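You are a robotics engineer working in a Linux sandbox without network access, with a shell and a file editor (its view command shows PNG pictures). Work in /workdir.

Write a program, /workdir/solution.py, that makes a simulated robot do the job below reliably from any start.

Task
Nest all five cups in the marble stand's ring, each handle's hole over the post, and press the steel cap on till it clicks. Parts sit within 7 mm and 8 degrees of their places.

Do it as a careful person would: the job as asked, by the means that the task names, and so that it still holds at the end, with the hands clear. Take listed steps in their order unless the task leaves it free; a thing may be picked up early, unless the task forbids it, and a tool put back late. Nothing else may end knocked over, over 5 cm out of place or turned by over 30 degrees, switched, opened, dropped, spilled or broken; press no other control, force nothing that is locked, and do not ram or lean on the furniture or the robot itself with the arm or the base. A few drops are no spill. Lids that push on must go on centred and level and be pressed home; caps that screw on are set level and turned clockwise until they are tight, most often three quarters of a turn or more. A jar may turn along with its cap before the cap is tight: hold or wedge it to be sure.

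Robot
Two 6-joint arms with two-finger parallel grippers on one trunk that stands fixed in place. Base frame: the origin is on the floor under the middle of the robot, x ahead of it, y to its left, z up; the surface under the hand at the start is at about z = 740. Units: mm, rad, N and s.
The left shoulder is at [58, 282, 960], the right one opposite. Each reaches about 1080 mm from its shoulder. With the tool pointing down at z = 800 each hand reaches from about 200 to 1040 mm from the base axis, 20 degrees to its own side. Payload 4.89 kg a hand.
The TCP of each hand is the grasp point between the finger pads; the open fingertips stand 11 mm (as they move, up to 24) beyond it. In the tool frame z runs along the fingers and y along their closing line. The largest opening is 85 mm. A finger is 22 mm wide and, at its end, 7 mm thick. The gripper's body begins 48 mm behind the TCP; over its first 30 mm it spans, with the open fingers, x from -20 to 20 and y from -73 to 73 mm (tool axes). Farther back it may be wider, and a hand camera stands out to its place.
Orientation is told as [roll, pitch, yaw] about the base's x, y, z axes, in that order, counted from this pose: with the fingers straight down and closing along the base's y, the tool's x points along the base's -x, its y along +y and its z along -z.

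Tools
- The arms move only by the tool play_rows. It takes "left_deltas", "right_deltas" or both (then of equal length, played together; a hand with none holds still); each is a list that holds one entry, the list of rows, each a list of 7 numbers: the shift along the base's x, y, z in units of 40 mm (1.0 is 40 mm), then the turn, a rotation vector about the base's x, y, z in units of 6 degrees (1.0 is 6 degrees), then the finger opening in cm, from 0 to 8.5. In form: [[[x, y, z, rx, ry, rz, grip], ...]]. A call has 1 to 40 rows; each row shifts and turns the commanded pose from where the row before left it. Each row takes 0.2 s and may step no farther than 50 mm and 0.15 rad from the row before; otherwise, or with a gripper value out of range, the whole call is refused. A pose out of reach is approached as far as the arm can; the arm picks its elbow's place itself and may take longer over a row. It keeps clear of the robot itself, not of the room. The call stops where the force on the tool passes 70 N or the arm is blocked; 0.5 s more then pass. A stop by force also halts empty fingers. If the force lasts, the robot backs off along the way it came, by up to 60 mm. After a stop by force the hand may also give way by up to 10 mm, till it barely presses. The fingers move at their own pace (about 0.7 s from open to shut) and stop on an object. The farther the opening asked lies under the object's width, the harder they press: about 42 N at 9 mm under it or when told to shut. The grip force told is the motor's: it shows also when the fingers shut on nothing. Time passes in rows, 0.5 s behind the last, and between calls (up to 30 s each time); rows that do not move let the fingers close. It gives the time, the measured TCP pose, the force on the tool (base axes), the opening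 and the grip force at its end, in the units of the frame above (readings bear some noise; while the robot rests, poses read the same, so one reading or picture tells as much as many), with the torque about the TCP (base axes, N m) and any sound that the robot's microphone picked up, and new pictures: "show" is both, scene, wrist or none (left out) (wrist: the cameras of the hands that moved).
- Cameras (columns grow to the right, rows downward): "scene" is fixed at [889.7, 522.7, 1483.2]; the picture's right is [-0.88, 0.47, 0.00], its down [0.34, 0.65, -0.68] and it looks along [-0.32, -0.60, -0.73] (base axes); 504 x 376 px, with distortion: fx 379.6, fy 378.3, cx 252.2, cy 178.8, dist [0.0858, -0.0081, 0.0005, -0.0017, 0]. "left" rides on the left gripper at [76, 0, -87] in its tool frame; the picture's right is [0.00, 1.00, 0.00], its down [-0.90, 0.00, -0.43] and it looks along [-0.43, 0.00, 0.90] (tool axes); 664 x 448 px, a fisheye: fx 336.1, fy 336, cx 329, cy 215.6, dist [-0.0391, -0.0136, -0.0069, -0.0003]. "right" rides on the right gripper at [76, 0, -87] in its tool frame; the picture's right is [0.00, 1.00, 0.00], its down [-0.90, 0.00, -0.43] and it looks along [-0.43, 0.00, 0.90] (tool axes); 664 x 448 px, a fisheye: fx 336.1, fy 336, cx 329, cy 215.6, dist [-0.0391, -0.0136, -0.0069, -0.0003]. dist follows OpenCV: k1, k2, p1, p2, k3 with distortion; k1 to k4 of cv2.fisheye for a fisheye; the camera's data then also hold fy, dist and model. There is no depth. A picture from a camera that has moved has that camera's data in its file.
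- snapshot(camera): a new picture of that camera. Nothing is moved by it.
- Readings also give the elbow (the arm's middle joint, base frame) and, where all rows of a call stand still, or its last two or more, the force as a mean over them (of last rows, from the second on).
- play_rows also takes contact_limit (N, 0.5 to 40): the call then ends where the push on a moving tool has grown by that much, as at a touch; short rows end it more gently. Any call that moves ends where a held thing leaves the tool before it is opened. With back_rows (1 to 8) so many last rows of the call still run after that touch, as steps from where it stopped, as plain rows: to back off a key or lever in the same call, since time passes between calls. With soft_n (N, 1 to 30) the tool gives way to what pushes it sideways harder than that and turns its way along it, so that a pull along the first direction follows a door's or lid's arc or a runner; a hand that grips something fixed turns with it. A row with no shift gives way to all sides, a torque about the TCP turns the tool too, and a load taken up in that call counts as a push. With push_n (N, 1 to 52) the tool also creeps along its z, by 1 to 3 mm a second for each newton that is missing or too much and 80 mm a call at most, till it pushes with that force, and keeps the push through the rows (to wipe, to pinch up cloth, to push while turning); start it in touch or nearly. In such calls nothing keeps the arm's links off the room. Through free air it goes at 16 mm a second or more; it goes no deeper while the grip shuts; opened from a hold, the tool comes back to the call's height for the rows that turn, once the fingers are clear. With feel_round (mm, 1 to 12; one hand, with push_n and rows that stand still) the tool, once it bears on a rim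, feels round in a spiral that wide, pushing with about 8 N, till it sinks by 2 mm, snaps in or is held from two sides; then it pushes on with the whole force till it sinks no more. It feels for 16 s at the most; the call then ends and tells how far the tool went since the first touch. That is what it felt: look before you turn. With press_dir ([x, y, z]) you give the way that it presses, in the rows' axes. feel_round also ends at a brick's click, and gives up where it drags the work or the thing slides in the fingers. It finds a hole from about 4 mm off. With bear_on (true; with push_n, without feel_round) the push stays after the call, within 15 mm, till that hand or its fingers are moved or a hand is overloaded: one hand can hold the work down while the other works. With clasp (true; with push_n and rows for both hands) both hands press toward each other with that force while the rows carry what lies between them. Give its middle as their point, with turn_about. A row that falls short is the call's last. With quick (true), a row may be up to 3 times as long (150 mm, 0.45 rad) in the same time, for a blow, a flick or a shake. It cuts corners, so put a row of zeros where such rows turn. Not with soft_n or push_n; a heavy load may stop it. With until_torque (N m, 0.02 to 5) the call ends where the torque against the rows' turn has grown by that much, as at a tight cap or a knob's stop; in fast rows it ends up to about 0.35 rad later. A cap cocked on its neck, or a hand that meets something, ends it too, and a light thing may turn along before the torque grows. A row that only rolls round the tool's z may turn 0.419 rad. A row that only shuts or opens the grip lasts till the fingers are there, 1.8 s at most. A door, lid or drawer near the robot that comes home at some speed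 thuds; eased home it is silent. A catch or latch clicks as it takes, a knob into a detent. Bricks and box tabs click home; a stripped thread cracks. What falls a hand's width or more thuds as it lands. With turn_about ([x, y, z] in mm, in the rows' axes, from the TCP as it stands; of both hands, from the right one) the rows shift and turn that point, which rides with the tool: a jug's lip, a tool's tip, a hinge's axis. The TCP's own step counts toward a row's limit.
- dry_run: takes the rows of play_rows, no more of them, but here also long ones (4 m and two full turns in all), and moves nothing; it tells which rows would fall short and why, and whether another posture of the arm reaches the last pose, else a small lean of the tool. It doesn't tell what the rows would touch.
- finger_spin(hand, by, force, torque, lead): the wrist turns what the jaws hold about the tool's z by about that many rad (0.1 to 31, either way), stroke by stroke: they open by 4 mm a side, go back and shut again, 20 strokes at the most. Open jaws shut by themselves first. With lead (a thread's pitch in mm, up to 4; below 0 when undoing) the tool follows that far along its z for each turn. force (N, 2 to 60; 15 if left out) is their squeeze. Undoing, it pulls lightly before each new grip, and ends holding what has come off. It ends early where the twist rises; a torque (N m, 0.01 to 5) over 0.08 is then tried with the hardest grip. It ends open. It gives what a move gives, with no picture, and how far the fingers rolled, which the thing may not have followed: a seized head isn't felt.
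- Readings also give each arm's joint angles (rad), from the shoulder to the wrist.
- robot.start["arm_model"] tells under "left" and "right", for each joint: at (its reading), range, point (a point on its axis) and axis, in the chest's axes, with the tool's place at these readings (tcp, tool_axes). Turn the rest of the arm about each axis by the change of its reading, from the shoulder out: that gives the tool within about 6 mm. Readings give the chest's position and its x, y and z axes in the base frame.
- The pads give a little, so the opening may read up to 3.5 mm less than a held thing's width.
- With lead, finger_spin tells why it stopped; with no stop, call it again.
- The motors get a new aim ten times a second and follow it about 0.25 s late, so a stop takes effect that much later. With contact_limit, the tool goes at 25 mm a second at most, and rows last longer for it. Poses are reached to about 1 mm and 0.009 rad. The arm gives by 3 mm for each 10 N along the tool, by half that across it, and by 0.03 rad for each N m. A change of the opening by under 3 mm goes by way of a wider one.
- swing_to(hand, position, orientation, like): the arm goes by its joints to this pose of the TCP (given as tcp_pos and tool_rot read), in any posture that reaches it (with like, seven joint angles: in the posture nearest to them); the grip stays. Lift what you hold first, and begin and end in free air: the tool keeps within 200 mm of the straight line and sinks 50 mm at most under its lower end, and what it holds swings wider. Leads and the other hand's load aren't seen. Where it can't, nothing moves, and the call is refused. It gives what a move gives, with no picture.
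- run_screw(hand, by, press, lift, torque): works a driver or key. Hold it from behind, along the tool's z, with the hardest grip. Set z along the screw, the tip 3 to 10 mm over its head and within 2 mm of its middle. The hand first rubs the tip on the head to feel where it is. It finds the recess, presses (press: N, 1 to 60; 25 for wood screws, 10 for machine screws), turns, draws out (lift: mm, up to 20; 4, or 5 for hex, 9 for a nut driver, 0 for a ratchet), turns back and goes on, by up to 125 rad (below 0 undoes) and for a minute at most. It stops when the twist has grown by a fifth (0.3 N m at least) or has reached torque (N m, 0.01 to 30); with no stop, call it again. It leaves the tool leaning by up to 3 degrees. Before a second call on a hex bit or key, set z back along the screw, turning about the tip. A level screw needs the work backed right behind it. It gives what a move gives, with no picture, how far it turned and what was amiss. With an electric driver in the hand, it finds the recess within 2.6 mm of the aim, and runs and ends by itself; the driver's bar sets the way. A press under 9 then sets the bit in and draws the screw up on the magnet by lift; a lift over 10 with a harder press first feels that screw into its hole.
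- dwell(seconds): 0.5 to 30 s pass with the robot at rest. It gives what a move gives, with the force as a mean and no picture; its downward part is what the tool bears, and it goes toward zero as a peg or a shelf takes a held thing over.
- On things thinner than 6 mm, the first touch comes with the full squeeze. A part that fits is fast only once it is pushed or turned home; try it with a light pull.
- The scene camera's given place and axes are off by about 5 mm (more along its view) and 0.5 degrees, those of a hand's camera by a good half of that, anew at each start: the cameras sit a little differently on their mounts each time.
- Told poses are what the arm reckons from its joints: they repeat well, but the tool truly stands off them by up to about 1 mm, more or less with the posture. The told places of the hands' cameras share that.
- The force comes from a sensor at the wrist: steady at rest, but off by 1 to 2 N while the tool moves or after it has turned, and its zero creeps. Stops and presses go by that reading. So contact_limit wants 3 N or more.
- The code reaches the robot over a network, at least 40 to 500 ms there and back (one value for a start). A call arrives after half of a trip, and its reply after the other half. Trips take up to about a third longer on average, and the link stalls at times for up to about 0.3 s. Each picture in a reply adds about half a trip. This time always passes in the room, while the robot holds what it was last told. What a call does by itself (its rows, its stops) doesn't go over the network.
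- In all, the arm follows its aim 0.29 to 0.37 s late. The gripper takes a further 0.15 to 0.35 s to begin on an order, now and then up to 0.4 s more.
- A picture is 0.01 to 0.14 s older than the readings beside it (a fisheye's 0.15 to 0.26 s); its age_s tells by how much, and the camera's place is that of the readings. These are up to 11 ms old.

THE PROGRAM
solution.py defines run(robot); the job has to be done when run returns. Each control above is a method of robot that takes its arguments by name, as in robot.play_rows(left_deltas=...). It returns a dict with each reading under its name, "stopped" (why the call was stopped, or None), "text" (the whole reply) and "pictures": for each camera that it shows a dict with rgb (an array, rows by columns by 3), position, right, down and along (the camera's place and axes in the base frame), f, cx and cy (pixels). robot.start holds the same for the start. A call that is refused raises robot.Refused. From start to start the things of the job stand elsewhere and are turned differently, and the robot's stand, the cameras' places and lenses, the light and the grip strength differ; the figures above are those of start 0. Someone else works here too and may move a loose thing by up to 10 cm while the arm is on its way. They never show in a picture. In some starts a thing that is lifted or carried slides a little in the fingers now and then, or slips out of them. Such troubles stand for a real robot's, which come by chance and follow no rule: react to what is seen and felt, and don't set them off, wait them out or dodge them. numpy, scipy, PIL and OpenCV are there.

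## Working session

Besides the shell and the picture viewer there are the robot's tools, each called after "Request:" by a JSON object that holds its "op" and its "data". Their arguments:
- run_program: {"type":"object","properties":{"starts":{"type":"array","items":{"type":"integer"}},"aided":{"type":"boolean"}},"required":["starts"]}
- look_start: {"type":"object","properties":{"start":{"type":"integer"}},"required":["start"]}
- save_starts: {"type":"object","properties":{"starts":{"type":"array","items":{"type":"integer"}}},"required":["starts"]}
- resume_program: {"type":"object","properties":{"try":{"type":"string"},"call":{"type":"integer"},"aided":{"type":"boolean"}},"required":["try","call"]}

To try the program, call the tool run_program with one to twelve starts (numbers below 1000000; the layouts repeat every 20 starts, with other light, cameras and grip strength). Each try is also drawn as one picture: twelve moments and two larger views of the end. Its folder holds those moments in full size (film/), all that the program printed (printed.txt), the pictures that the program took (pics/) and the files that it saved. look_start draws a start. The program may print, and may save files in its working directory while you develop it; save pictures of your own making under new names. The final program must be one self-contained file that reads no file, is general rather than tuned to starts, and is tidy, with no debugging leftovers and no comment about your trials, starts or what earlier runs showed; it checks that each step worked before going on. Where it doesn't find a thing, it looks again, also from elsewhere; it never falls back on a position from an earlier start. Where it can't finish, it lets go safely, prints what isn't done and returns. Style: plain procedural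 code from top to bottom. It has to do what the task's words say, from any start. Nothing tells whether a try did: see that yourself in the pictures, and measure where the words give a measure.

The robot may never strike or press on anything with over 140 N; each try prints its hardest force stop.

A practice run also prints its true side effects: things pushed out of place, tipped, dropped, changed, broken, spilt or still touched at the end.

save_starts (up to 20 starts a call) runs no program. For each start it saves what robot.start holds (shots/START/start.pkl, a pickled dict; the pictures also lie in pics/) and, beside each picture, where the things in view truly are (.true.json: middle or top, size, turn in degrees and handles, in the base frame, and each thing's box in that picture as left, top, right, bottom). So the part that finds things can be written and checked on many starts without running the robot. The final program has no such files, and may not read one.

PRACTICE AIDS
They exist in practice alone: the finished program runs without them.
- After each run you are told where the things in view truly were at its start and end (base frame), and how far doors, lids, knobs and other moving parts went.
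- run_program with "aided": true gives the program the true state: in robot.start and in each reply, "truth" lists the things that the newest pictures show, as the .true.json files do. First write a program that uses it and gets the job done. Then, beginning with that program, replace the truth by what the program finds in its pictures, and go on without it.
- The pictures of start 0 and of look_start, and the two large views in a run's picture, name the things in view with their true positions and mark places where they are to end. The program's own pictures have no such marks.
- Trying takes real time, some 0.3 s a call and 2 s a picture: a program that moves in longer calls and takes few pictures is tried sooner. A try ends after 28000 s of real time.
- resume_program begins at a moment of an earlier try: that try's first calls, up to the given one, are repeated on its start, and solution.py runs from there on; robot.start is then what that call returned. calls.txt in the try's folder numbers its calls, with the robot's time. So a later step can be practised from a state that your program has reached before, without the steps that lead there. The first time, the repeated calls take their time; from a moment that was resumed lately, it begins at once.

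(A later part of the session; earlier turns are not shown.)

```bash
cd /workdir && sed -n 1,420p solution.py
```

```text
"""Nest five measuring cups on the marble stand and press the steel cap onto its post."""
from contextlib import suppress
from types import SimpleNamespace

import cv2
import numpy as np
from scipy.spatial.transform import Rotation

# Lengths are in mm and angles in rad. A pose is a 4x4 matrix.
TABLE, NEAR_EDGE, HALF_WIDTH = 740.0, 260.0, 510.0  # the table's top, and the work area's front and sides
X, Y, Z = np.eye(3)
SIDE = {"left": 1, "right": -1}

# A cup's frame is in the middle of its rim, with x along the handle and z out of the cup.
CUPS = {"black": 45.5, "blue": 40.0, "purple": 33.0, "pink": 24.5, "white": 18.0}  # outer radii, largest first
CUP_HEIGHT, WALL, FLOOR, HANDLE_WIDE, HOLE_X = 46.0, 3.0, 4.0, 14.0, 85.8
PINCH = np.array([60.0, 0.0, -1.5])  # where the fingers hold a handle by its edges
# The stand's frame is in the middle of its ring, on top of the slab, with x toward the post.
SLAB_THICK, POST_HEIGHT = 18.0, 77.0
# The cap's frame is in the middle of its top, with z out of the top.
CAP_HEIGHT, HEAD_R, NECK_R, BORE_R, CAP_SEAT = 24.0, 11.6, 8.5, 3.5, 88.0

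now = SimpleNamespace()  # the robot, its last reply, and what is known about the room


# ---------------------------------------------------------------- geometry

def pose(place=(0, 0, 0), turn=(0, 0, 0)):
    """The pose at a place, turned by a rotation vector."""
    T = np.eye(4)
    T[:3, :3] = Rotation.from_rotvec(turn).as_matrix()
    T[:3, 3] = place
    return T


def rotvec(T):
    return Rotation.from_matrix(T[:3, :3]).as_rotvec()


def carry(T, points):
    """Points of a frame, as seen from the frame that its pose is given in; T may be many poses."""
    return np.asarray(points, float) @ T[..., :3, :3].swapaxes(-1, -2) + (T[..., None, :3, 3] if T.ndim > 2 else T[:3, 3])


def spins(count):
    """Turns about z, evenly spread over the circle."""
    return np.array([pose(turn=2 * np.pi * k / count * Z) for k in range(count)])


def unit(v):
    return v / (np.linalg.norm(v, axis=-1, keepdims=True) + 1e-9)


def wrap(angle):
    return (angle + np.pi) % (2 * np.pi) - np.pi


def heading(T):
    return np.arctan2(T[1, 0], T[0, 0])


def tilt(T):
    return np.arccos(np.clip(T[..., 2, 2], -1, 1))


def tip_reach(opening):
    """How far the fingertips stand beyond the TCP."""
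    return np.sqrt(57.15 ** 2 - (opening / 2 - 5) ** 2) - 32


inv, norm = np.linalg.inv, np.linalg.norm


# ---------------------------------------------------------------- shapes
# A shape holds edges (point, tangent, the normals of the two faces that meet there), which of them
# show as creases and not only against the background, cylinders, and the walls and discs that hide things.

def circle(radius, spacing, x=0.0):
    n = max(12, int(2 * np.pi * radius / spacing))
    a = (np.arange(n) + 0.5) * 2 * np.pi / n
    return np.stack([x + radius * np.cos(a), radius * np.sin(a)], 1)


def border(xy, z, face_a, face_b):
    """Edges along an anticlockwise outline. A face is given by its normal as (outward, upward)."""
    along = unit(np.gradient(np.c_[xy, 0 * xy[:, 0]], axis=0))
    out = np.cross(along, Z)
    return np.stack([np.c_[xy, z + 0 * xy[:, 0]], along] + [o * out + u * Z for o, u in (face_a, face_b)], 1)


def resample(xy, spacing):
    run = np.r_[0, np.cumsum(norm(np.diff(xy, axis=0), axis=1))]
    at = np.arange(spacing / 2, run[-1], spacing)
    return np.stack([np.interp(at, run, xy[:, 0]), np.interp(at, run, xy[:, 1])], 1)


def make_shape(creases, outlines, skin=(), middle=(0, 0, 0), cylinders=(), walls=(), discs=(), split=None):
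    edges = np.concatenate(creases + outlines).astype(np.float32)
    return dict(edges=edges, crease=np.arange(len(edges)) < sum(map(len, creases)), skin=np.array(skin, np.float32),
                middle=np.array(middle, float), cylinders=cylinders, walls=walls, discs=discs, split=split)


def cup_shape(r):
    spacing = 2 + r / 15
    rim = circle(r - 0.3, spacing)
    rim = rim[(rim[:, 0] < 0) | (abs(rim[:, 1]) > HANDLE_WIDE / 2 + 1)]
    a = np.linspace(-1.9, 0, 12)
    half = np.vstack([[[r + 1, -6.9], [70, -6.9]], np.c_[85.6 + 10.3 * np.cos(a), 10.3 * np.sin(a)]])
    handle, hole = resample(np.vstack([half, half[-2::-1] * [1, -1]]), 2.5), circle(4.9, 2, 85.6)
    creases = [border(rim, 0, UP, OUT), border(circle(r - WALL, spacing), 0, UP, IN),
               border(circle(r - 3.3, 2 * spacing), FLOOR + 0.2 - CUP_HEIGHT, UP, UP)]
    outlines = [border(circle(r - 0.6, spacing), 1.3 - CUP_HEIGHT, DOWN, OUT),
                border(handle, -0.2, UP, OUT), border(handle, -2.2, DOWN, OUT),
                border(hole, -0.2, UP, IN), border(hole, -2.2, DOWN, IN)]
    skin = [(*p, z) for z in (-6, -40) for p in circle(r - 6, 99)[::2]] + [(x, 0, -1) for x in (r + 2, 77, 93)]
    return make_shape(creases, outlines, skin, (0, 0, -CUP_HEIGHT / 2), [(0, r - 0.4, 3 - CUP_HEIGHT, -3)],
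                      [(r - WALL / 2, -CUP_HEIGHT, 0)], [(0, r - WALL / 2, FLOOR / 2 - CUP_HEIGHT)], r + 2)


def without_handle(cup):
    edges, skin = (norm(points[:, :2], axis=1) < cup["split"] - 1 for points in (cup["edges"][:, 0], cup["skin"]))
    return dict(cup, edges=cup["edges"][edges], crease=cup["crease"][edges], skin=cup["skin"][skin], split=None)


def stand_shape(filled=False):
    a = np.linspace(0, np.pi / 2, 8)
    corners = [np.c_[28 + 64.8 * sx + 20 * np.cos(a + k * np.pi / 2), 35.85 * sy + 20 * np.sin(a + k * np.pi / 2)]
               for k, (sx, sy) in enumerate(((1, 1), (-1, 1), (-1, -1), (1, -1)))]
    slab = resample(np.vstack(corners + [corners[0][:1]]), 5)
    creases = [border(slab, -0.7, UP, OUT), border(circle(52.1, 5), 3.9, UP, OUT), border(circle(48.5, 5), 3.9, UP, IN)]
    outlines = [border(slab, 2 - SLAB_THICK, DOWN, OUT), border(circle(3, 1.5, HOLE_X), POST_HEIGHT - 0.8, UP, OUT)]
    post = [(HOLE_X, 3.45, z, z + 21) for z in (3, 27, 51)]
    skin = [(x, y, 0) for x in (-42, 0, 42, 65, 85, 100) for y in (-42, -25, 25, 42) if not filled or np.hypot(x, y) > 55]
    cups = ([(46, 0, CUP_HEIGHT + 2)], [(0, 46, CUP_HEIGHT)]) if filled else ()
    return make_shape(creases, outlines, skin, (28, 0, 0), post, *cups)


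def cap_shape():
    bevel, head = (0.7, 0.7), circle(HEAD_R, 2)
    underside = [border(circle(r, 1.5), -CAP_HEIGHT, DOWN, DOWN) for r in (NECK_R, BORE_R)]
    outlines = [border(circle(9.3, 2), 0, UP, bevel), border(head, -2.6, bevel, OUT), border(head, -9.5, DOWN, OUT),
                border(circle(NECK_R, 2), -CAP_HEIGHT, DOWN, OUT)]
    skin = [(0, 0, -2)] + [(*p, -2) for p in circle(5, 99)[::3]]
    return make_shape(underside, outlines, skin, (0, 0, -8), [(0, HEAD_R, -9.5, -2.6), (0, NECK_R, 1 - CAP_HEIGHT, -11)],
                      [(HEAD_R - 0.6, -9, -3), (NECK_R - 1, 1 - CAP_HEIGHT, -3)], [(0, HEAD_R - 0.6, -5)])


def gripper_shape():
    """Straight edges of the open gripper that its camera sees against the room, in the tool's frame."""
    lines = np.array([[(-11, 42.65, 7), (-11, 42.6, -22)], [(5, 42.6, 11.45), (-7, 42.6, 11.4)],
                      [(11, 48.3, 7.95), (11, 43, 7.85)], [(16.75, 30.95, -46.85), (16.75, 23.2, -55.95)],
                      [(17.3, 38.85, -55.75), (17.3, 32.3, -63.4)], [(12.05, 73.25, -43), (12.05, 70.75, -62.45)],
                      [(10.45, 14.25, -48.27), (10.45, 8.25, -48.27)], [(10.45, 6.1, -48.75), (10.45, 1.15, -50.1)]])
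    return make_shape([np.stack([np.linspace(a, b, 10), *(np.tile(v, (10, 1)) for v in (unit(b - a), -Z, -Z))], 1)
                       for a, b in np.vstack([lines, lines * [1, -1, 1]])], [])


UP, DOWN, OUT, IN = (0, 1), (0, -1), (1, 0), (-1, 0)
SHAPES = {"stand": stand_shape(), **{name: cup_shape(r) for name, r in CUPS.items()}, "cap": cap_shape()}


def hidden(shape, points, eye):
    """Which points the shape's walls and discs hide from the eye; all is in the shape's frame."""
    (x, y, z), (dx, dy, dz) = np.moveaxis(points, -1, 0), np.moveaxis(eye - points, -1, 0)
    hide = np.zeros(x.shape, bool)
    a, b = dx * dx + dy * dy + 1e-6, x * dx + y * dy
    for r, low, high in shape["walls"]:
        square = b * b - a * (x * x + y * y - r * r)
        root = np.sqrt(abs(square))
        for t in ((-b - root) / a, (-b + root) / a):
            hide |= (square > 0) & (t > 0) & (abs(z + t * dz - (low + high) / 2) < (high - low) / 2)
    for centre, r, level in shape["discs"]:
        t = (level - z) / (dz + 1e-6)
        hide |= (t > 0) & ((x + t * dx - centre) ** 2 + (y + t * dy) ** 2 < r * r)
    return hide


def covered(others, points, view):
    """Which points the other shapes, each given with its pose, hide in a view."""
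    return np.any([hidden(other, carry(inv(at), points), carry(inv(at), view["eye"][:3, 3])) for other, at in others], 0)


def contour(shape, eyes, stride=1):
    """Points and tangents of the shape's edges, and which of them show, for each eye in the shape's frame."""
    edges, eyes = shape["edges"][::stride], eyes.astype(np.float32)
    facing = sum((eyes @ edges[:, k].T > (edges[:, 0] * edges[:, k]).sum(1)).astype(int) for k in (2, 3))
    shows = [(facing == 1) | (facing == 2) & shape["crease"][::stride]]
    points, tangents = ([np.broadcast_to(edges[:, k], (len(eyes), len(edges), 3))] for k in (0, 1))
    for x, r, low, high in shape["cylinders"]:
        far = np.hypot(eyes[:, 0] - x, eyes[:, 1])[:, None]
        z = np.repeat(np.linspace(low, high, max(2, int((high - low) / 3 / stride))), 2)
        a = np.arctan2(eyes[:, 1], eyes[:, 0] - x)[:, None] + np.arccos(np.minimum(1, r / far)) * (-1) ** np.arange(len(z))
        points.append(np.stack([x + r * np.cos(a), r * np.sin(a), z + 0 * a], -1))
        tangents.append(np.broadcast_to(Z, points[-1].shape))
        shows.append((far > r + 10) | np.zeros(a.shape, bool))
    points, tangents = (np.concatenate(v, 1, dtype=np.float32) for v in (points, tangents))
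    return points, tangents, np.concatenate(shows, 1) & ~hidden(shape, points, eyes[:, None])


# ---------------------------------------------------------------- pictures

SIGHT = 520.0  # a camera is trusted up to this distance
HUES = {"blue": 2.05, "purple": 1.03, "pink": 0.36}


def camera_pose(picture):
    T = np.eye(4)
    T[:3, :3] = Rotation.from_matrix(np.c_[picture["right"], picture["down"], picture["along"]]).as_matrix()
    T[:3, 3] = picture["position"]
    return T


def project(lens, q):
    """Pixels of points that are given in a fisheye camera's frame."""
    r = np.hypot(q[..., 0], q[..., 1]) + 1e-6
    t = np.minimum(np.arctan2(r, q[..., 2]), 1.3)
    k, t2 = [float(v) for v in lens["dist"]], t * t
    d = t * (1 + t2 * (k[0] + t2 * (k[1] + t2 * (k[2] + t2 * k[3])))) / r
    return np.stack([q[..., 0] * d * lens["f"] + lens["cx"], q[..., 1] * d * lens["fy"] + lens["cy"]], -1)


def sample(image, pixels, how=cv2.INTER_LINEAR):
    return cv2.remap(image, pixels.astype(np.float32), None, how)


def blur(image, sigma):
    return cv2.GaussianBlur(image, (0, 0), sigma)


def gripper_mask(lens, mount, opening):
    """Where in its picture a hand's camera sees the room, and not the gripper or the lens's rim."""
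    v, u = np.indices(lens["rgb"].shape[:2])
    mask = (np.hypot(u - lens["cx"], v - lens["cy"]) < 340).astype(np.uint8)
    if opening is not None:
        y, z = opening / 2, tip_reach(opening)
        parts = [[(11, y, z), (11, y + 7, z), (7, y + 13, z - 13), (11, y, z - 38), (11, y + 14, z - 38)],
                 [(20, y + 2, z - 37), (20, y + 26, z - 42), (20, y + 33, z - 55), (20, 75, -80), (20, 6, -80)],
                 [(11, 0, -47), (11, 15, -47), (30, 25, -66), (38, 25, -80), (38, 0, -80)]]
        for part in parts:
            for side in (1, -1):
                corners = np.vstack([np.array(part) * [x, side, 1] for x in (1, -1)])
                hull = cv2.convexHull(project(lens, carry(inv(mount), corners)).round().astype(np.int32))
                cv2.fillConvexPoly(mask, hull, 0)
    return cv2.erode(mask, np.ones((5, 5)), borderValue=0).astype(np.float32)


def tones(rgb):
    """Redness, blueness and brightness, on a logarithmic scale."""
    r, g, b = np.moveaxis(np.log(rgb + np.float32(10)), -1, 0)
    return np.stack([r - g, b - g, (r + g + b) / 3], -1)


def grey_of(pictures):
    """The tones that grey has in a camera, judged from the wooden table top."""
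    t = np.vstack([tones(p["rgb"][:250:3, 60:-60:3]).reshape(-1, 3) for p in pictures])
    warm = t[:, 0] - t[:, 1]
    wood = t[(warm > np.percentile(warm, 60)) & (t[:, 2] > np.percentile(t[:, 2], 30))]
    return (np.median(wood, 0) + [-0.16, 0.31, 0]).astype(np.float32)


def ramp(x, zero, one):
    return np.clip((x - zero) / (one - zero), 0, 1)


def outline(name, view):
    """The convex outline of a located part in a view."""
    pixels = project(view["lens"], carry(inv(view["eye"]) @ now.place[name], SHAPES[name]["edges"][:, 0]))
    return cv2.convexHull(pixels.astype(np.int32))


def colour_map(view, name):
    """How well each pixel has the colour of the named part, from 0 to 1."""
    red, blue, bright = np.moveaxis(view["tones"], -1, 0)
    strength = np.hypot(red, blue)
    if name in HUES:
        return ramp(strength, 0.1, 0.22) * ramp(abs(wrap(np.arctan2(blue, red) - HUES[name])), 0.5, 0.3)
    if name == "cap":  # steel mirrors its surroundings, so a knot of edges stands in for its colour; marble hides one
        busy, mm = norm(view["grain"], axis=2), view["lens"]["f"] / (view["eye"][2, 3] - TABLE + 30)
        marble = cv2.fillConvexPoly(0 * busy, outline("stand", view), 0.7) if "stand" in now.place else 0
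        return np.maximum(ramp(blur(busy, 7 * mm) - blur(busy, 22 * mm), -0.02, 0.13), marble)
    if name == "black":
        return ramp(strength, 0.4, 0.25) * ramp(bright, -0.3, -0.7)
    return ramp(strength, 0.26, 0.14) * (ramp(bright, -0.5, -0.2) if name == "stand" else ramp(bright, -1.3, -0.8))


def make_view(picture, eye, mount, opening, grey=0):
    """A picture with its camera's pose, and the maps that shapes are matched against."""
    rgb = blur(picture["rgb"].astype(np.float32), 0.6)
    gx, gy = cv2.Scharr(rgb, -1, 1, 0) / 32, cv2.Scharr(rgb, -1, 0, 1) / 32
    faint = (1.5 + 0.03 * blur(rgb.mean(2), 3)) ** 2
    xx, xy, yy = ((a * b).sum(2) for a, b in ((gx, gx), (gx, gy), (gy, gy)))
    grain = np.dstack([xx - yy, 2 * xy]) / (xx + yy + 2 * faint)[..., None]
    return dict(lens=picture, eye=eye, tones=tones(rgb) - grey, gx=gx, gy=gy, faint=faint, grain=grain,
                open=gripper_mask(picture, mount, opening))


def edge_marks(view, pixels, normals, reach):
    """Offsets and strengths (0 to 1) of the picture's edges along the normals through the pixels."""
    steps = np.arange(-reach, reach + 0.1, 0.5)
    at = pixels[:, None] + steps[:, None] * normals[:, None]
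    gx, gy = (sample(view[g], at, cv2.INTER_CUBIC) for g in ("gx", "gy"))
    nx, ny = normals[:, None, :1], normals[:, None, 1:]
    across, along = ((gx * nx + gy * ny) ** 2).sum(2), ((gx * ny - gy * nx) ** 2).sum(2)
    before, here, after = across[:, :-2], across[:, 1:-1], across[:, 2:]
    peak = (here > before) & (here >= after)
    offsets = steps[1:-1] + peak * 0.25 * (before - after) / np.minimum(before - 2 * here + after, -1e-6)
    return offsets, peak * (across / (across + 6 * along + sample(view["faint"], at) + 0.1))[:, 1:-1]


def groups(shape, points):
    """Body and handle count as two groups of edges, and a match has to meet both."""
    handle = points[..., 0] > (shape["split"] or -np.inf)
    return np.stack([handle, ~handle if shape["split"] else handle])


def edge_rows(shape, T, view, others, pivot, reach):
    """For the edges that the view shows: how their pixels move with the pose, and the marks near them."""
    to_camera = inv(view["eye"]) @ T
    points, tangents, shows = (v[0] for v in contour(shape, inv(to_camera)[None, :3, 3]))
    pixel = lambda p: project(view["lens"], carry(to_camera, p))
    shows &= (sample(view["open"], pixel(points)[None])[0] > 0.99) & ~covered(others, carry(T, points), view)
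    if shows.sum() < 8:
        return None
    points, tangents = points[shows], tangents[shows]
    pixels = pixel(points)
    normals = unit(pixel(points + 0.1 * tangents) - pixels)[:, ::-1] * [1, -1]
    push = np.stack([((pixel(points + 0.1 * axis) - pixels) * normals).sum(1) * 10 for axis in (X, Y, Z)], 1)
    return (np.c_[push, np.cross(points - pivot, push)], *edge_marks(view, pixels, normals, reach), points, pixels, normals)


def fit(shape, guess, views, slack, blurs=(4, 2.5, 1.5, 1, 0.7), others=(), pivot=(0, 0, 0), start=None):
    """The share of the shape's edges that can be laid on the pictures' edges near the guess, and the pose for it.

    slack tells how far the guess may be off along and about the shape's axes, turning about the pivot."""
    slack, about = np.array(slack, float), pose(pivot)
    T, score = guess if start is None else start, 0.0
    for sigma in blurs:
        rows = [r for r in (edge_rows(shape, T, v, others, pivot, 2 + np.ceil(2.5 * sigma)) for v in views) if r]
        if not rows:
            return 0.0, T
        J, offsets, strengths, points = (np.concatenate([r[k] for r in rows]) for k in range(4))
        off = inv(guess @ about) @ T @ about
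        J, step = J * slack, np.zeros(6)
        for _ in range(4):
            weights = strengths * np.exp(-0.5 * ((offsets - (J @ step)[:, None]) / sigma) ** 2)
            total = weights.sum(1)
            trusted = J.T * (total / (total + 0.2) / (1 + sigma) ** 2)
            aim = (weights * offsets).sum(1) / (total + 1e-9)
            step = np.linalg.solve(trusted @ J + np.eye(6), trusted @ aim - np.r_[off[:3, 3], rotvec(off)] / slack)
        T = T @ about @ pose(*(step * slack).reshape(2, 3)) @ inv(about)
        member = groups(shape, points)
        score = np.sqrt(np.prod(member @ weights.max(1) / (member.sum(1) + 3)))
    return score, T


def rate(shape, poses, views, tolerance, colour=None, stride=3):
    """A quick measure, for many poses at once, of how well the shape matches the views within tolerance (mm)."""
    (met, count), (painted, spots) = np.zeros((2, 2, len(poses))), np.zeros((2, len(poses)))
    for view in views:
        M = (inv(view["eye"]) @ poses).astype(np.float32)
        middles = M[:, :3, :3] @ shape["middle"] + M[:, :3, 3]
        far = norm(middles, axis=1)
        near = np.flatnonzero((far < SIGHT) & (middles[:, 2] > 0.5 * far))
        if not len(near):
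            continue
        sigma = tolerance * view["lens"]["f"] / np.median(far[near])
        maps = np.dstack([blur(view["grain"], sigma) * np.hypot(1, 0.9 * sigma), view["open"]])
        paint = colour and colour_map(view, colour)
        for part in np.array_split(near, len(near) // 500 + 1):
            turn, place, weight = M[part, :3, :3].transpose(0, 2, 1), M[part, None, :3, 3], (300 / far[part]) ** 2
            points, tangents, shows = contour(shape, -(place @ M[part, :3, :3])[:, 0], stride)
            q = points @ turn + place
            pixels = project(view["lens"], q)
            tx, ty = np.moveaxis(project(view["lens"], q + tangents @ turn) - pixels, -1, 0)
            a, b, clear = np.moveaxis(sample(maps, pixels), -1, 0)
            agree = (a * (ty * ty - tx * tx) - 2 * b * tx * ty) / (tx * tx + ty * ty + 1e-9)
            member = groups(shape, points) & shows
            met[:, part] += weight * (member * (np.minimum(agree, 1) * clear)).sum(2)
            count[:, part] += weight * (member * (0.2 + 0.8 * clear)).sum(2)
            if colour:
                pixels = project(view["lens"], shape["skin"] @ turn + place)
                clear = sample(view["open"], pixels)
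                painted[part] += weight * (sample(paint, pixels) * clear).sum(1)
                spots[part] += weight * clear.sum(1)
    return np.sqrt(np.maximum(met / (count + 1), 0.01).prod(0)) * (painted / (spots + 0.1) if colour else 1)


def shifts(*spans):
    """All combinations of shifts along x, y, z and turns about x, y, z, as poses."""
    grid = np.stack(np.meshgrid(*spans, *[[0]] * (6 - len(spans)), indexing="ij"), -1).reshape(-1, 6)
    poses = np.tile(np.eye(4), (len(grid), 1, 1))
    poses[:, :3, 3], poses[:, :3, :3] = grid[:, :3], Rotation.from_rotvec(grid[:, 3:]).as_matrix()
    return poses


def calibrate(pictures):
    """The camera's true pose in the tool's frame, from where its pictures show the open fingers."""
    shape, steps = gripper_shape(), np.arange(-11, 11.5)
    given = camera_pose(dict(right=Y, down=(-0.9028, 0, -0.43), along=(-0.43, 0, 0.9028), position=(76.2, 0, -86.7)))
    views, tried = [make_view(picture, given, given, None) for picture in pictures], shifts(steps, steps, steps)
    _, T = fit(shape, pose(), views, (3, 3, 3, 0.005, 0.005, 0.005), (3, 2, 1.5, 1, 0.7, 0.7), pivot=given[:3, 3],
               start=tried[np.argmax(rate(shape, tried, views, 0.7))])
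    return inv(T) @ given


# ---------------------------------------------------------------- finding things

def resting(name, T, level=TABLE + 2):
    """The pose moved up or down till the part's lowest point is at that level."""
    return pose((level - carry(T, SHAPES[name]["edges"][:, 0])[:, 2].min()) * Z) @ T


def lies(name):
    """The ways that a part can lie on the table, with its middle over the origin."""
    turns = [pose()]
    if name == "cap":
        turns += [pose(turn=lean * Y) for lean in (1.35, np.pi / 2, np.pi)]
    elif name in CUPS:
        droop = pose(turn=np.arcsin((CUPS[name] - 10) / HOLE_X) * Y)
        turns += [pose(turn=np.arctan2(43, 96 - CUPS[name]) * Y), droop @ pose(turn=np.pi / 2 * X),
```

```bash
cd /workdir && sed -n 421,830p solution.py
```

```text
                  droop @ pose(turn=-np.pi / 2 * X), pose(turn=np.pi * X)]
    return [resting(name, T @ pose(-SHAPES[name]["middle"])) for T in turns]


def middle(name, T):
    return carry(T, SHAPES[name]["middle"])


def apart(name, A, B):
    """How far (mm) a part's points lie from each other in two poses; the cap is the same all round."""
    points = np.array([(0, 0, 0), (0, 0, -CAP_HEIGHT)] if name == "cap" else [(0, 0, 0), (0, 0, -40), (HOLE_X, 0, 0)])
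    return norm(points @ (A - B)[..., :3, :3].swapaxes(-1, -2) + (A - B)[..., None, :3, 3], axis=-1).max(-1)


def best_few(name, poses, scores, count, gap):
    """The best poses that lie farther than gap from each other."""
    poses, kept = poses[np.argsort(-scores)[:100 * count]], []
    while len(poses) and len(kept) < count:
        kept.append(poses[0].copy())
        poses = poses[apart(name, poses, poses[0]) > gap]
    return np.array(kept)


def jiggle(name, poses, count, size):
    """Poses scattered round each of the poses by about size (mm)."""
    steps = np.random.default_rng(0).normal(size=(count, 6)) * size * (np.arange(count) > 0)[:, None]
    steps *= {"stand": (1, 1, 0, 0, 0, 0.015), "cap": (1, 1, 0.5, 0.04, 0.04, 0.05)}.get(name, (1, 1, 0.5, 0.02, 0.02, 0.02))
    moved = np.repeat(poses[:, None], count, 1)
    moved[..., :3, :3] = Rotation.from_rotvec(steps[:, 3:]).as_matrix() @ moved[..., :3, :3]
    moved[..., :3, 3] += steps[:, :3] + (poses[:, None] - moved)[..., :3, :3] @ SHAPES[name]["middle"]
    return moved


def likely_places(name, views, box, others, spacing, levels):
    """Places in the box (x from, x to, y from, y to), at levels over the table or slab, that show the part's colour."""
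    front = NEAR_EDGE + 50 * (name == "cap")  # colour does not tell the table's front edge from a cap
    xs, ys = np.arange(max(box[0], front), box[1], spacing), np.arange(*box[2:], spacing)
    places = np.stack(np.meshgrid(xs, ys, TABLE + levels), -1).reshape(len(ys), -1, 3)
    if name == "stand" and now.seated:  # the cups hide its middle
        return places.reshape(-1, 3)
    if name != "stand" and "stand" in now.place:
        off = carry(inv(now.place["stand"]), places) - SHAPES["stand"]["middle"]
        places[..., 2] += SLAB_THICK * (abs(off[..., :2]) < (85, 56)).all(-1)
    total = count = 0
    for view in views:
        q = carry(inv(view["eye"]), places)
        paint = colour_map(view, name)
        if name in ("white", "stand"):
            paint = paint * ramp(blur(norm(view["grain"], axis=2), 6), 0.08, 0.2)
        pixels = project(view["lens"], q)
        weight = sample(view["open"], pixels) * (norm(q, axis=2) < SIGHT) * ~covered(others, places, view)
        total, count = total + weight * sample(blur(paint, 2), pixels), count + weight
    return places[total / (count + 0.01) > 0.4]


def painted(name, T, views, others):
    """How well a part at that pose has its colour in the views, from 0 to 1."""
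    skin, right, spots = SHAPES[name]["skin"], 0, 0
    others = [(SHAPES[name], T)] if name == "stand" else others
    for view in views:
        q = carry(inv(view["eye"]) @ T, skin)
        pixels = project(view["lens"], q)[None]
        clear = sample(view["open"], pixels) * ~covered(others, carry(T, skin), view)
        right, spots = right + (clear * sample(colour_map(view, name), pixels)).sum(), spots + clear.sum()
    return ramp(right / (spots + 1), 0.1, 0.7)


def shiny(T, views):
    """How much a cap at that pose gleams, from 0 to 1; on plain ground, where edges seldom match by chance, up to 2."""
    marks, radii = [], np.r_[1:11, 19:31:1.5]
    for view in views:
        q = carry(inv(view["eye"]), middle("cap", T))
        across = unit(np.cross(q, Y))
        pixels = project(view["lens"], q + radii[:, None, None] * (circle(1, 0.13) @ [across, unit(np.cross(q, across))]))
        clear = sample(view["open"], pixels) > 0.99
        within, beside = clear & (radii < HEAD_R)[:, None], clear & (radii > HEAD_R)[:, None]
        if norm(q) < SIGHT and within.mean() > 0.45 and beside.mean() > 0.13:
            bright, busy = sample(view["tones"], pixels)[..., 2], norm(sample(view["grain"], pixels), axis=2)
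            marks.append((bright[within].max() - np.percentile(bright[beside], 80), busy[beside].mean()))
    gleam, busy = np.mean(marks, 0) if marks else (0, 1)
    return (0.6 + 0.4 * ramp(gleam, 0.05, 0.28)) * (2 - ramp(busy, 0.15, 0.45)) * ramp(len(marks), -1, 2)


def hollow(T, views):
    """How plainly a cap that stands on its head at that pose shows its dark bore in a bright underside, from 0 to 1."""
    contrasts, rings = [], np.array([np.c_[r * circle(1, 1), np.full(12, -CAP_HEIGHT)] for r in (1.5, 6)])
    for view in views:
        to_camera = inv(view["eye"]) @ T
        pixels = project(view["lens"], carry(to_camera, rings))
        if unit(to_camera[:3, 3]) @ to_camera[:3, 2] > 0.4 and sample(view["open"], pixels).min() > 0.99:
            bore, face = sample(view["tones"], pixels)[..., 2]
            contrasts.append(ramp(face.min() - bore.mean(), 0.1, 0.5))
    return sum(contrasts) / (len(contrasts) + 0.5)


def steely(T, views, others):
    """How much it looks like the cap at that pose, in the views where nothing hides it."""
    views = [view for view in views if not covered(others, carry(T, [-8 * Z, -16 * Z]), view).any()]
    return max(shiny(T, views), 2 * hollow(T, views) if tilt(T) > 2.8 else 0)


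def judge(name, guess, views, others=()):
    """Fit the part from a guess; gives its score and pose."""
    shape, slack = SHAPES[name], (5, 5, 5, 0.15, 0.15, 0.15)
    if name == "stand":
        slack = (8, 8, 2, 0.01, 0.01, 0.1)
    elif name == "cap" and tilt(guess) < 0.4:
        guess, slack = pose(middle(name, guess) - shape["middle"]), (5, 5, 4, 0.03, 0.03, 0.03)
    views = [view for view in views if norm(view["eye"][:3, 3] - guess[:3, 3]) < SIGHT]
    score, T = fit(shape, guess, views, slack, others=others, pivot=shape["middle"])
    return score * (steely(T, views, others) if name == "cap" else painted(name, T, views, others)), T


def placed(turns, places):
    """Each of the poses shifted by each of the places."""
    poses = np.tile(turns, (len(places), 1, 1))
    poses[:, :3, 3] += np.repeat(places, len(turns), 0)
    return poses


def search(name, views, box, others=(), tumbled=False):
    """Scores and poses of the best matches of a part in the box, the best first.

    The part is taken to lie on the table or slab; a tumbled cup may lie any way up, on top of something."""
    shape, (size, stride) = SHAPES[name], (2.0, 2) if name == "cap" else (4.0, 6)
    places = likely_places(name, views, box, others, 2.2 * size, np.arange(15, 90 if tumbled else 16, 2.2 * size))
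    if not len(places):
        return []
    if tumbled:
        turns = [spin @ pose(turn=lean * Y) @ pose(-shape["middle"])
                 for lean in np.linspace(0, np.pi, 9) for spin in spins(1 + int(15 * np.sin(lean)))]
        poses = placed(turns, places[now.chance.permutation(len(places))[:4000]])
        poses = poses[np.argsort(-rate(without_handle(shape), poses, views, size, name, stride))[:1000]]
        poses = (poses[:, None] @ spins(30)).reshape(-1, 4, 4)
    else:
        turns = [spin @ T for T in lies(name) for spin in spins(36 if name != "cap" else 1 if abs(T[2, 2]) > 0.9 else 12)]
        poses = placed(turns, places - (TABLE + 15) * Z)
    poses = best_few(name, poses, rate(shape, poses, views, size, name, stride), 200 if name == "cap" else 60, 3 * size)
    for scale, count in ((0.7, 40), (0.4, 20), (0.25, 12)):
        tried = jiggle(name, poses, 80, scale * size * 1.2)
        scores = rate(shape, tried.reshape(-1, 4, 4), views, max(0.8, scale * size), name, 2).reshape(len(poses), -1)
        poses = tried[np.arange(len(poses)), scores.argmax(1)]
        poses = best_few(name, poses, scores.max(1) * [steely(T, views, others) if name == "cap" else 1 for T in poses], count, 3 * size)
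    return sorted((judge(name, T, views, others) for T in poses), key=lambda found: -found[0])


# ---------------------------------------------------------------- moving and looking

HAND_DOWN = pose(turn=np.pi * Y)
FULL_STRETCH, FULL_ROLL, FULL_OPEN = 806.0, 2.92, 85.0
HOVER, LIFT = 70.0, 60.0  # the straight stretches before a grasp and above a seat
CORNER, CELL, MAP_SIZE = np.array([150.0, -800.0]), 4.0, (250, 400)  # maps of the table


class Setback(Exception):
    """A step did not go as planned."""


def tool_pose(hand):
    turn = Rotation.from_euler("xyz", now.reply[hand + "_tool_rot"]).as_rotvec()
    return pose(now.reply[hand + "_tcp_pos"], turn) @ HAND_DOWN


def width(hand):
    return now.reply[hand + "_gripper_width"]


def arm(hand, T):
    """For tool poses: the arm's stretch, its last joint's roll, its level direction, and the forearm's end."""
    shoulder = np.array([60, 420 * SIDE[hand], 960])
    wrist = T[..., :3, 3] - 242 * T[..., :3, 2] - shoulder
    aside = np.arcsin(np.minimum(1, 134 / norm(wrist[..., :2], axis=-1)))
    swing = np.arctan2(wrist[..., 1], wrist[..., 0]) + SIDE[hand] * aside
    out = np.stack([np.cos(swing), np.sin(swing), 0 * swing], -1)
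    link = unit(np.cross(T[..., :3, 2], np.cross(Z, out)))
    end = wrist - 100 * link
    roll = np.arctan2(-(T[..., :3, 1] * link).sum(-1), -(T[..., :3, 0] * link).sum(-1))
    return np.hypot((end * out).sum(-1), end[..., 2]), roll, out, end + shoulder


def attitude(hand, T):
    """The tool's yaw, counted on the way that the wrist can turn, and its lean after that yaw."""
    lean = unit(np.cross(-Z, T[:3, 2])) * (np.pi - tilt(T))
    _, roll, out, _ = arm(hand, T)
    about = np.arctan2(out[1], out[0]) + roll
    yaw = about + wrap(heading(pose(turn=-lean) @ T @ HAND_DOWN) - about)
    return np.r_[yaw, carry(pose(turn=-yaw * Z), lean)]


def hand_points(opening, closed=None):
    """Points round the gripper and its camera, in the tool's frame; all but the fingers' leave some room."""
    y, z = opening / 2, tip_reach(opening if closed is None else closed)
    both = [(11, y, z), (11, y + 7, z), (11, y + 13, z - 15), (25, y + 20, z - 35), (25, y + 38, z - 45),
            (25, 70, -75), (28, 20, -40), (40, 40, -150), (70, 20, -242), (20, 70, -242)]
    half = both + [(-x, y, z) for x, y, z in both] + [(60, 20, -74), (82, 20, -74), (104, 20, -78), (104, 20, -120),
                                                      (-62, 22, -76), (-62, 22, -125)]
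    return np.vstack([half, np.array(half) * [1, -1, 1]])


def cells(points):
    at = np.clip((points[..., :2] - CORNER) / CELL, 0, np.subtract(MAP_SIZE, 1)).astype(int)
    return at[..., 0], at[..., 1]


def height_map(*without):
    """How high things reach over each cell of the table, leaving out the named parts."""
    heights = now.clutter.copy()
    for name, T in now.place.items():
        if name not in without:
            points = carry(T, SHAPES[name]["edges"][:, 0])
            np.maximum.at(heights, cells(points), points[:, 2])
    return cv2.dilate(heights, np.ones((5, 5)))


def play(hand, poses, step=45.0, **options):
    """Move the tool straight through the poses, by step mm a row; gives the reason if it stops early."""
    rows, at = [], tool_pose(hand)
    for T in poses:
        shift, turn = T[:3, 3] - at[:3, 3], rotvec(T @ inv(at))
        count = int(max(norm(shift), 330 * norm(turn)) / step) + 1
        rows += [np.r_[shift / count / 40, turn / count / np.radians(6), now.grip[hand] / 10].round(5).tolist()] * count
        at = T
    for first in range(0, len(rows), 40):
        now.reply = now.robot.play_rows(**{hand + "_deltas": [rows[first:first + 40]]}, **options)
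        listen()
        if now.reply["stopped"]:
            break
    if now.load and (width(hand) < now.load.width / 2 or lost()):
        now.place[now.load.name] = resting(now.load.name, tool_pose(hand) @ now.load.pose)
        now.load = None
        raise Setback("it slipped out of the fingers")
    return now.reply["stopped"]


def listen():
    """Keep track of whether the cap has clicked home or popped off again."""
    for line in now.reply["text"].splitlines():
        if line.startswith("heard"):
            now.clicked = "pop" not in line and (now.clicked or "snap" in line or "click" in line)


def lost():
    return "left the tool" in (now.reply["stopped"] or "")


def move(hand, poses, step=45.0):
    """Play a move that has to run to its end; a late word of an earlier slip does not count."""
    if play(hand, poses, step) and (not lost() or play(hand, poses, step)):
        raise Setback(now.reply["stopped"])


def settle(hand, T):
    """Move a short way to a pose, and correct what the joints' friction leaves over."""
    for _ in range(4):
        move(hand, [T, T], 15)
        if norm(tool_pose(hand)[:2, 3] - T[:2, 3]) < 0.5:
            break


def set_grip(hand, opening):
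    if opening != now.grip[hand]:
        now.grip[hand] = opening
        play(hand, [tool_pose(hand)] * 4)


def parking(hand):
    return pose((300, 620 * SIDE[hand], 1060)) @ HAND_DOWN


def travel(hand, target, opening=None):
    """Rise, cross above everything and come down to the target; the other hand makes room first."""
    if hand != now.hand:
        travel(now.hand, parking(now.hand), FULL_OPEN)
        now.hand = hand
    start, points, pivot = tool_pose(hand), hand_points(max(width(hand), opening or 0), 0), np.zeros(3)
    if now.load:
        points = np.vstack([points, carry(now.load.pose, SHAPES[now.load.name]["edges"][::5, 0])])
        pivot = middle(now.load.name, now.load.pose)
    a, b = (np.r_[attitude(hand, T), carry(T, pivot)] for T in (start, target))
    way = np.array([pose(v[4:], v[0] * Z) @ pose(turn=v[1:4]) @ HAND_DOWN @ pose(-pivot)
                    for v in np.linspace(a, b, int(max(norm(b[4:] - a[4:]) / 28, norm(b[:4] - a[:4]) / 0.08)) + 2)])
    swept = carry(way, points)
    ground = height_map(now.load and now.load.name)[cells(swept)]
    clear = np.maximum(ground + 12, TABLE + (70 if now.load else 112))
    way[:, 2, 3] = np.maximum(way[:, 2, 3], (way[:, 2, 3] + (clear - swept[..., 2]).max(1)).max())
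    front = swept[..., 0].max(1)
    way[:, 0, 3] -= np.maximum(0, front - max(now.wall, front[0], front[-1]))
    for _ in range(3):
        stretch, _, out, _ = arm(hand, way)
        way[:, :3, 3] -= np.maximum(0, stretch - FULL_STRETCH)[:, None] * out
    move(hand, [way[0], way[0]], 30)
    if opening is not None:
        now.grip[hand] = opening
    move(hand, [*(way[1:] if now.load else way[len(way) % 2::2]), way[-1], way[-1], target, target], 32 if now.load else 49)
    off = inv(target) @ tool_pose(hand)
    if norm(off[:3, 3]) > 8 or norm(rotvec(off)) > 0.08:
        raise Setback("the arm did not get there")


def shoot(hand):
    """A picture of the hand's camera at rest, with the tool's pose and the opening."""
    play(hand, [tool_pose(hand)], show="wrist")
    return now.reply["pictures"][hand], tool_pose(hand), width(hand)


def develop(hand, picture, tool, opening):
    return make_view(picture, tool @ now.mount[hand], now.mount[hand], opening, now.grey[hand])


def look(hand):
    return develop(hand, *shoot(hand))


# ---------------------------------------------------------------- planning

RELAY = 4.0  # the effort of laying a part down and taking it anew


def effort(hand, poses, points, heights, floor=TABLE, spare=0):
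    """How hard tool poses are to take and to leave: near 0 if easy, infinite if impossible."""
    stretch, roll, _, forearm = arm(hand, poses)
    stretch = np.maximum(stretch, arm(hand, pose(LIFT * Z) @ poses)[0])
    across, lean = -SIDE[hand] * poses[..., 1, 3], np.pi - tilt(poses)
    able = (stretch < FULL_STRETCH + spare) & (abs(roll) < FULL_ROLL + spare / 100) & (across < 300) & (lean < 1)
    able &= (forearm[..., 2] > TABLE + 165) & (poses[..., 0, 3] - 242 * poses[..., 0, 2] > 260) & (stretch > 210)
    able &= norm(forearm[..., :2] - (60, -350 * SIDE[hand]), axis=-1) > 290
    cost = 2.5 * lean ** 2 + 2 * ramp(stretch, 750, FULL_STRETCH) + ramp(abs(roll), 2.6, FULL_ROLL) + 2 * ramp(across, 0, 300)
    swept = carry(poses[able], np.vstack([points, points - HOVER * Z]))
    sunk = heights[cells(swept)] + 3 - swept[..., 2]
    low = swept[..., 2] - floor
    cost[able] += (6 * ramp(sunk.max(1), 0, 6) + 0.1 * (sunk > 0).sum(1) + np.where(low.min(1) < 1, np.inf, 0)
                   + 2 * ramp(low[:, :len(points)][:, points[:, 2] < -30].min(1), 20, 0)
                   + np.maximum(0, swept[..., 0].max(1) - now.wall) / 6)
    return np.where(able, cost, np.inf)


def grasp_family(name, point, turns, size, opening, depth, cost, seats=False, aside=0.0):
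    """Tool poses in a part's frame that pinch it at a point, that deep in the fingers, and touch it nowhere else."""
    pitches = np.radians(np.arange(-180, 180, 7.5))
    poses = np.array([turn @ pose(point, pitch * Y) @ HAND_DOWN @ pose((aside, 0, depth - tip_reach(size)))
                      for turn in turns for pitch in pitches])
    x, y, z = np.moveaxis(carry(inv(poses), SHAPES[name]["edges"][:, 0]), -1, 0)
    finger = (abs(x) < 11.5) & (z < tip_reach(size)) & (abs(y) > size / 2 + (4 if size < 10 else 2)) & (abs(y) < opening / 2 + 14)
    palm = z < -44 - 0.6 * np.maximum(0, abs(x) - 22)
    poses = poses[~(finger | palm).any(1)]
    seats = seats & (np.pi - tilt(poses) < (0.4 if name == "cap" else 0.53)) & (poses[:, 1, 1] > 0.99)
    return SimpleNamespace(poses=poses, size=size, opening=opening, cost=cost, seats=seats)


def grasp_families(name):
    """All the ways to hold a part. Only some of them serve to put it on the stand."""
    if name == "cap":
        return [grasp_family(name, (0, 0, z), spins(2), 2 * r, 45, depth, cost + abs(aside) / 5, cost == 0, aside)
                for z, r, depth, cost in ((-6, HEAD_R, 10, 0), (-6, HEAD_R, 6.5, 1), (-19, NECK_R, 6.5, 1), (-21, NECK_R, 4.5, 2))
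                for aside in (0, -5, 5)]
    r = CUPS[name]
    stacked = now.seated and max(misfit(name, now.place[name])[:2]) < 45
    families = [grasp_family(name, (0, 0, 0), pose(PINCH) @ spins(2), HANDLE_WIDE, 36, 2.2 if stacked else 8.5, 0, True)]
    if stacked:  # the next handle lies close below, so the corner of a leaning finger may reach no deeper
        families[0].poses[:, 2, 3] += 11 * abs(families[0].poses[:, 2, 0])
    if 2 * r < FULL_OPEN - 4:
        families.append(grasp_family(name, (0, 0, -27), spins(24), 2 * r, min(FULL_OPEN, 2 * r + 20), min(11, r - 11), 1.5 if r < 35 else 4))
    if r > 30:
        turns = [turn @ pose((0, r - WALL / 2, -6)) @ flip for turn in spins(24) for flip in spins(2)]
        families.append(grasp_family(name, (0, 0, 0), turns, WALL, 28, 9, 2))
    return families


def free_places(name, lying):
    """Poses of a part, lying in those ways with any heading, at the clearest spots on the table, and their costs."""
    heights = height_map(name)
    room = CELL * cv2.distanceTransform((heights == 0).astype(np.uint8), cv2.DIST_L2, 5)
    spots = shifts(np.arange(420, 780, 20), np.arange(-240, 250, 20))
    at = cells(spots[:, :3, 3])
    cost = 4 * ramp(room[at], 130, 40) + 3 * ramp(now.pattern[at], 0.08, 0.2) + norm(spots[:, :2, 3] - (580, 0), axis=1) / 200
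    spots = best_few("cap", spots, -cost, 4, 90)
    poses = np.concatenate([spots[:, None] @ spins(12) @ way for way in lying]).reshape(-1, 4, 4)
    at = cells(carry(poses, SHAPES[name]["middle"][None])[:, 0])
    blocked = heights[cells(carry(poses, SHAPES[name]["edges"][:, 0]))].any(1)
    cost = 2 * ramp(room[at], 130, 40) + 3 * ramp(now.pattern[at], 0.08, 0.2) + 20 * blocked
    return poses, cost + now.chance.uniform(0, 0.5, len(poses))


def seat(name):
    """Where a part belongs."""
    if name == "cap":
        return now.place["stand"] @ pose((HOLE_X, 0, CAP_SEAT))
    return now.place["stand"] @ pose((CUP_HEIGHT + FLOOR * list(CUPS).index(name)) * Z)


def misfit(name, T):
    """How far a cup's hole or the cap is beside the post, how far its middle is beside its seat, and how far above."""
    off = inv(seat(name)) @ T
    if name == "cap":
        return norm(carry(off, -CAP_HEIGHT * Z)[:2]), norm(off[:2, 3]), off[2, 3]
    hole = carry(off, HOLE_X * X)
    return norm(hole[:2] - (HOLE_X, 0)), norm(off[:2, 3]), max(hole[2], off[2, 3])


def seating_effort(name, hand, grasps, points):
    """For each grasp: the effort of seating the part with it, and the part's best pose for that."""
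    seats = seat(name) @ (spins(24) if name == "cap" else spins(1))
    tools = seats[:, None] @ grasps
    cost = effort(hand, tools, points, height_map("stand", name, *now.seated))
    if name == "cap":
        cost += 3 * ramp(tools[..., :3, 0] @ now.place["stand"][:3, 0], -0.3, 0.5)
    return cost.min(0), seats[cost.argmin(0)]


def plan(name):
```

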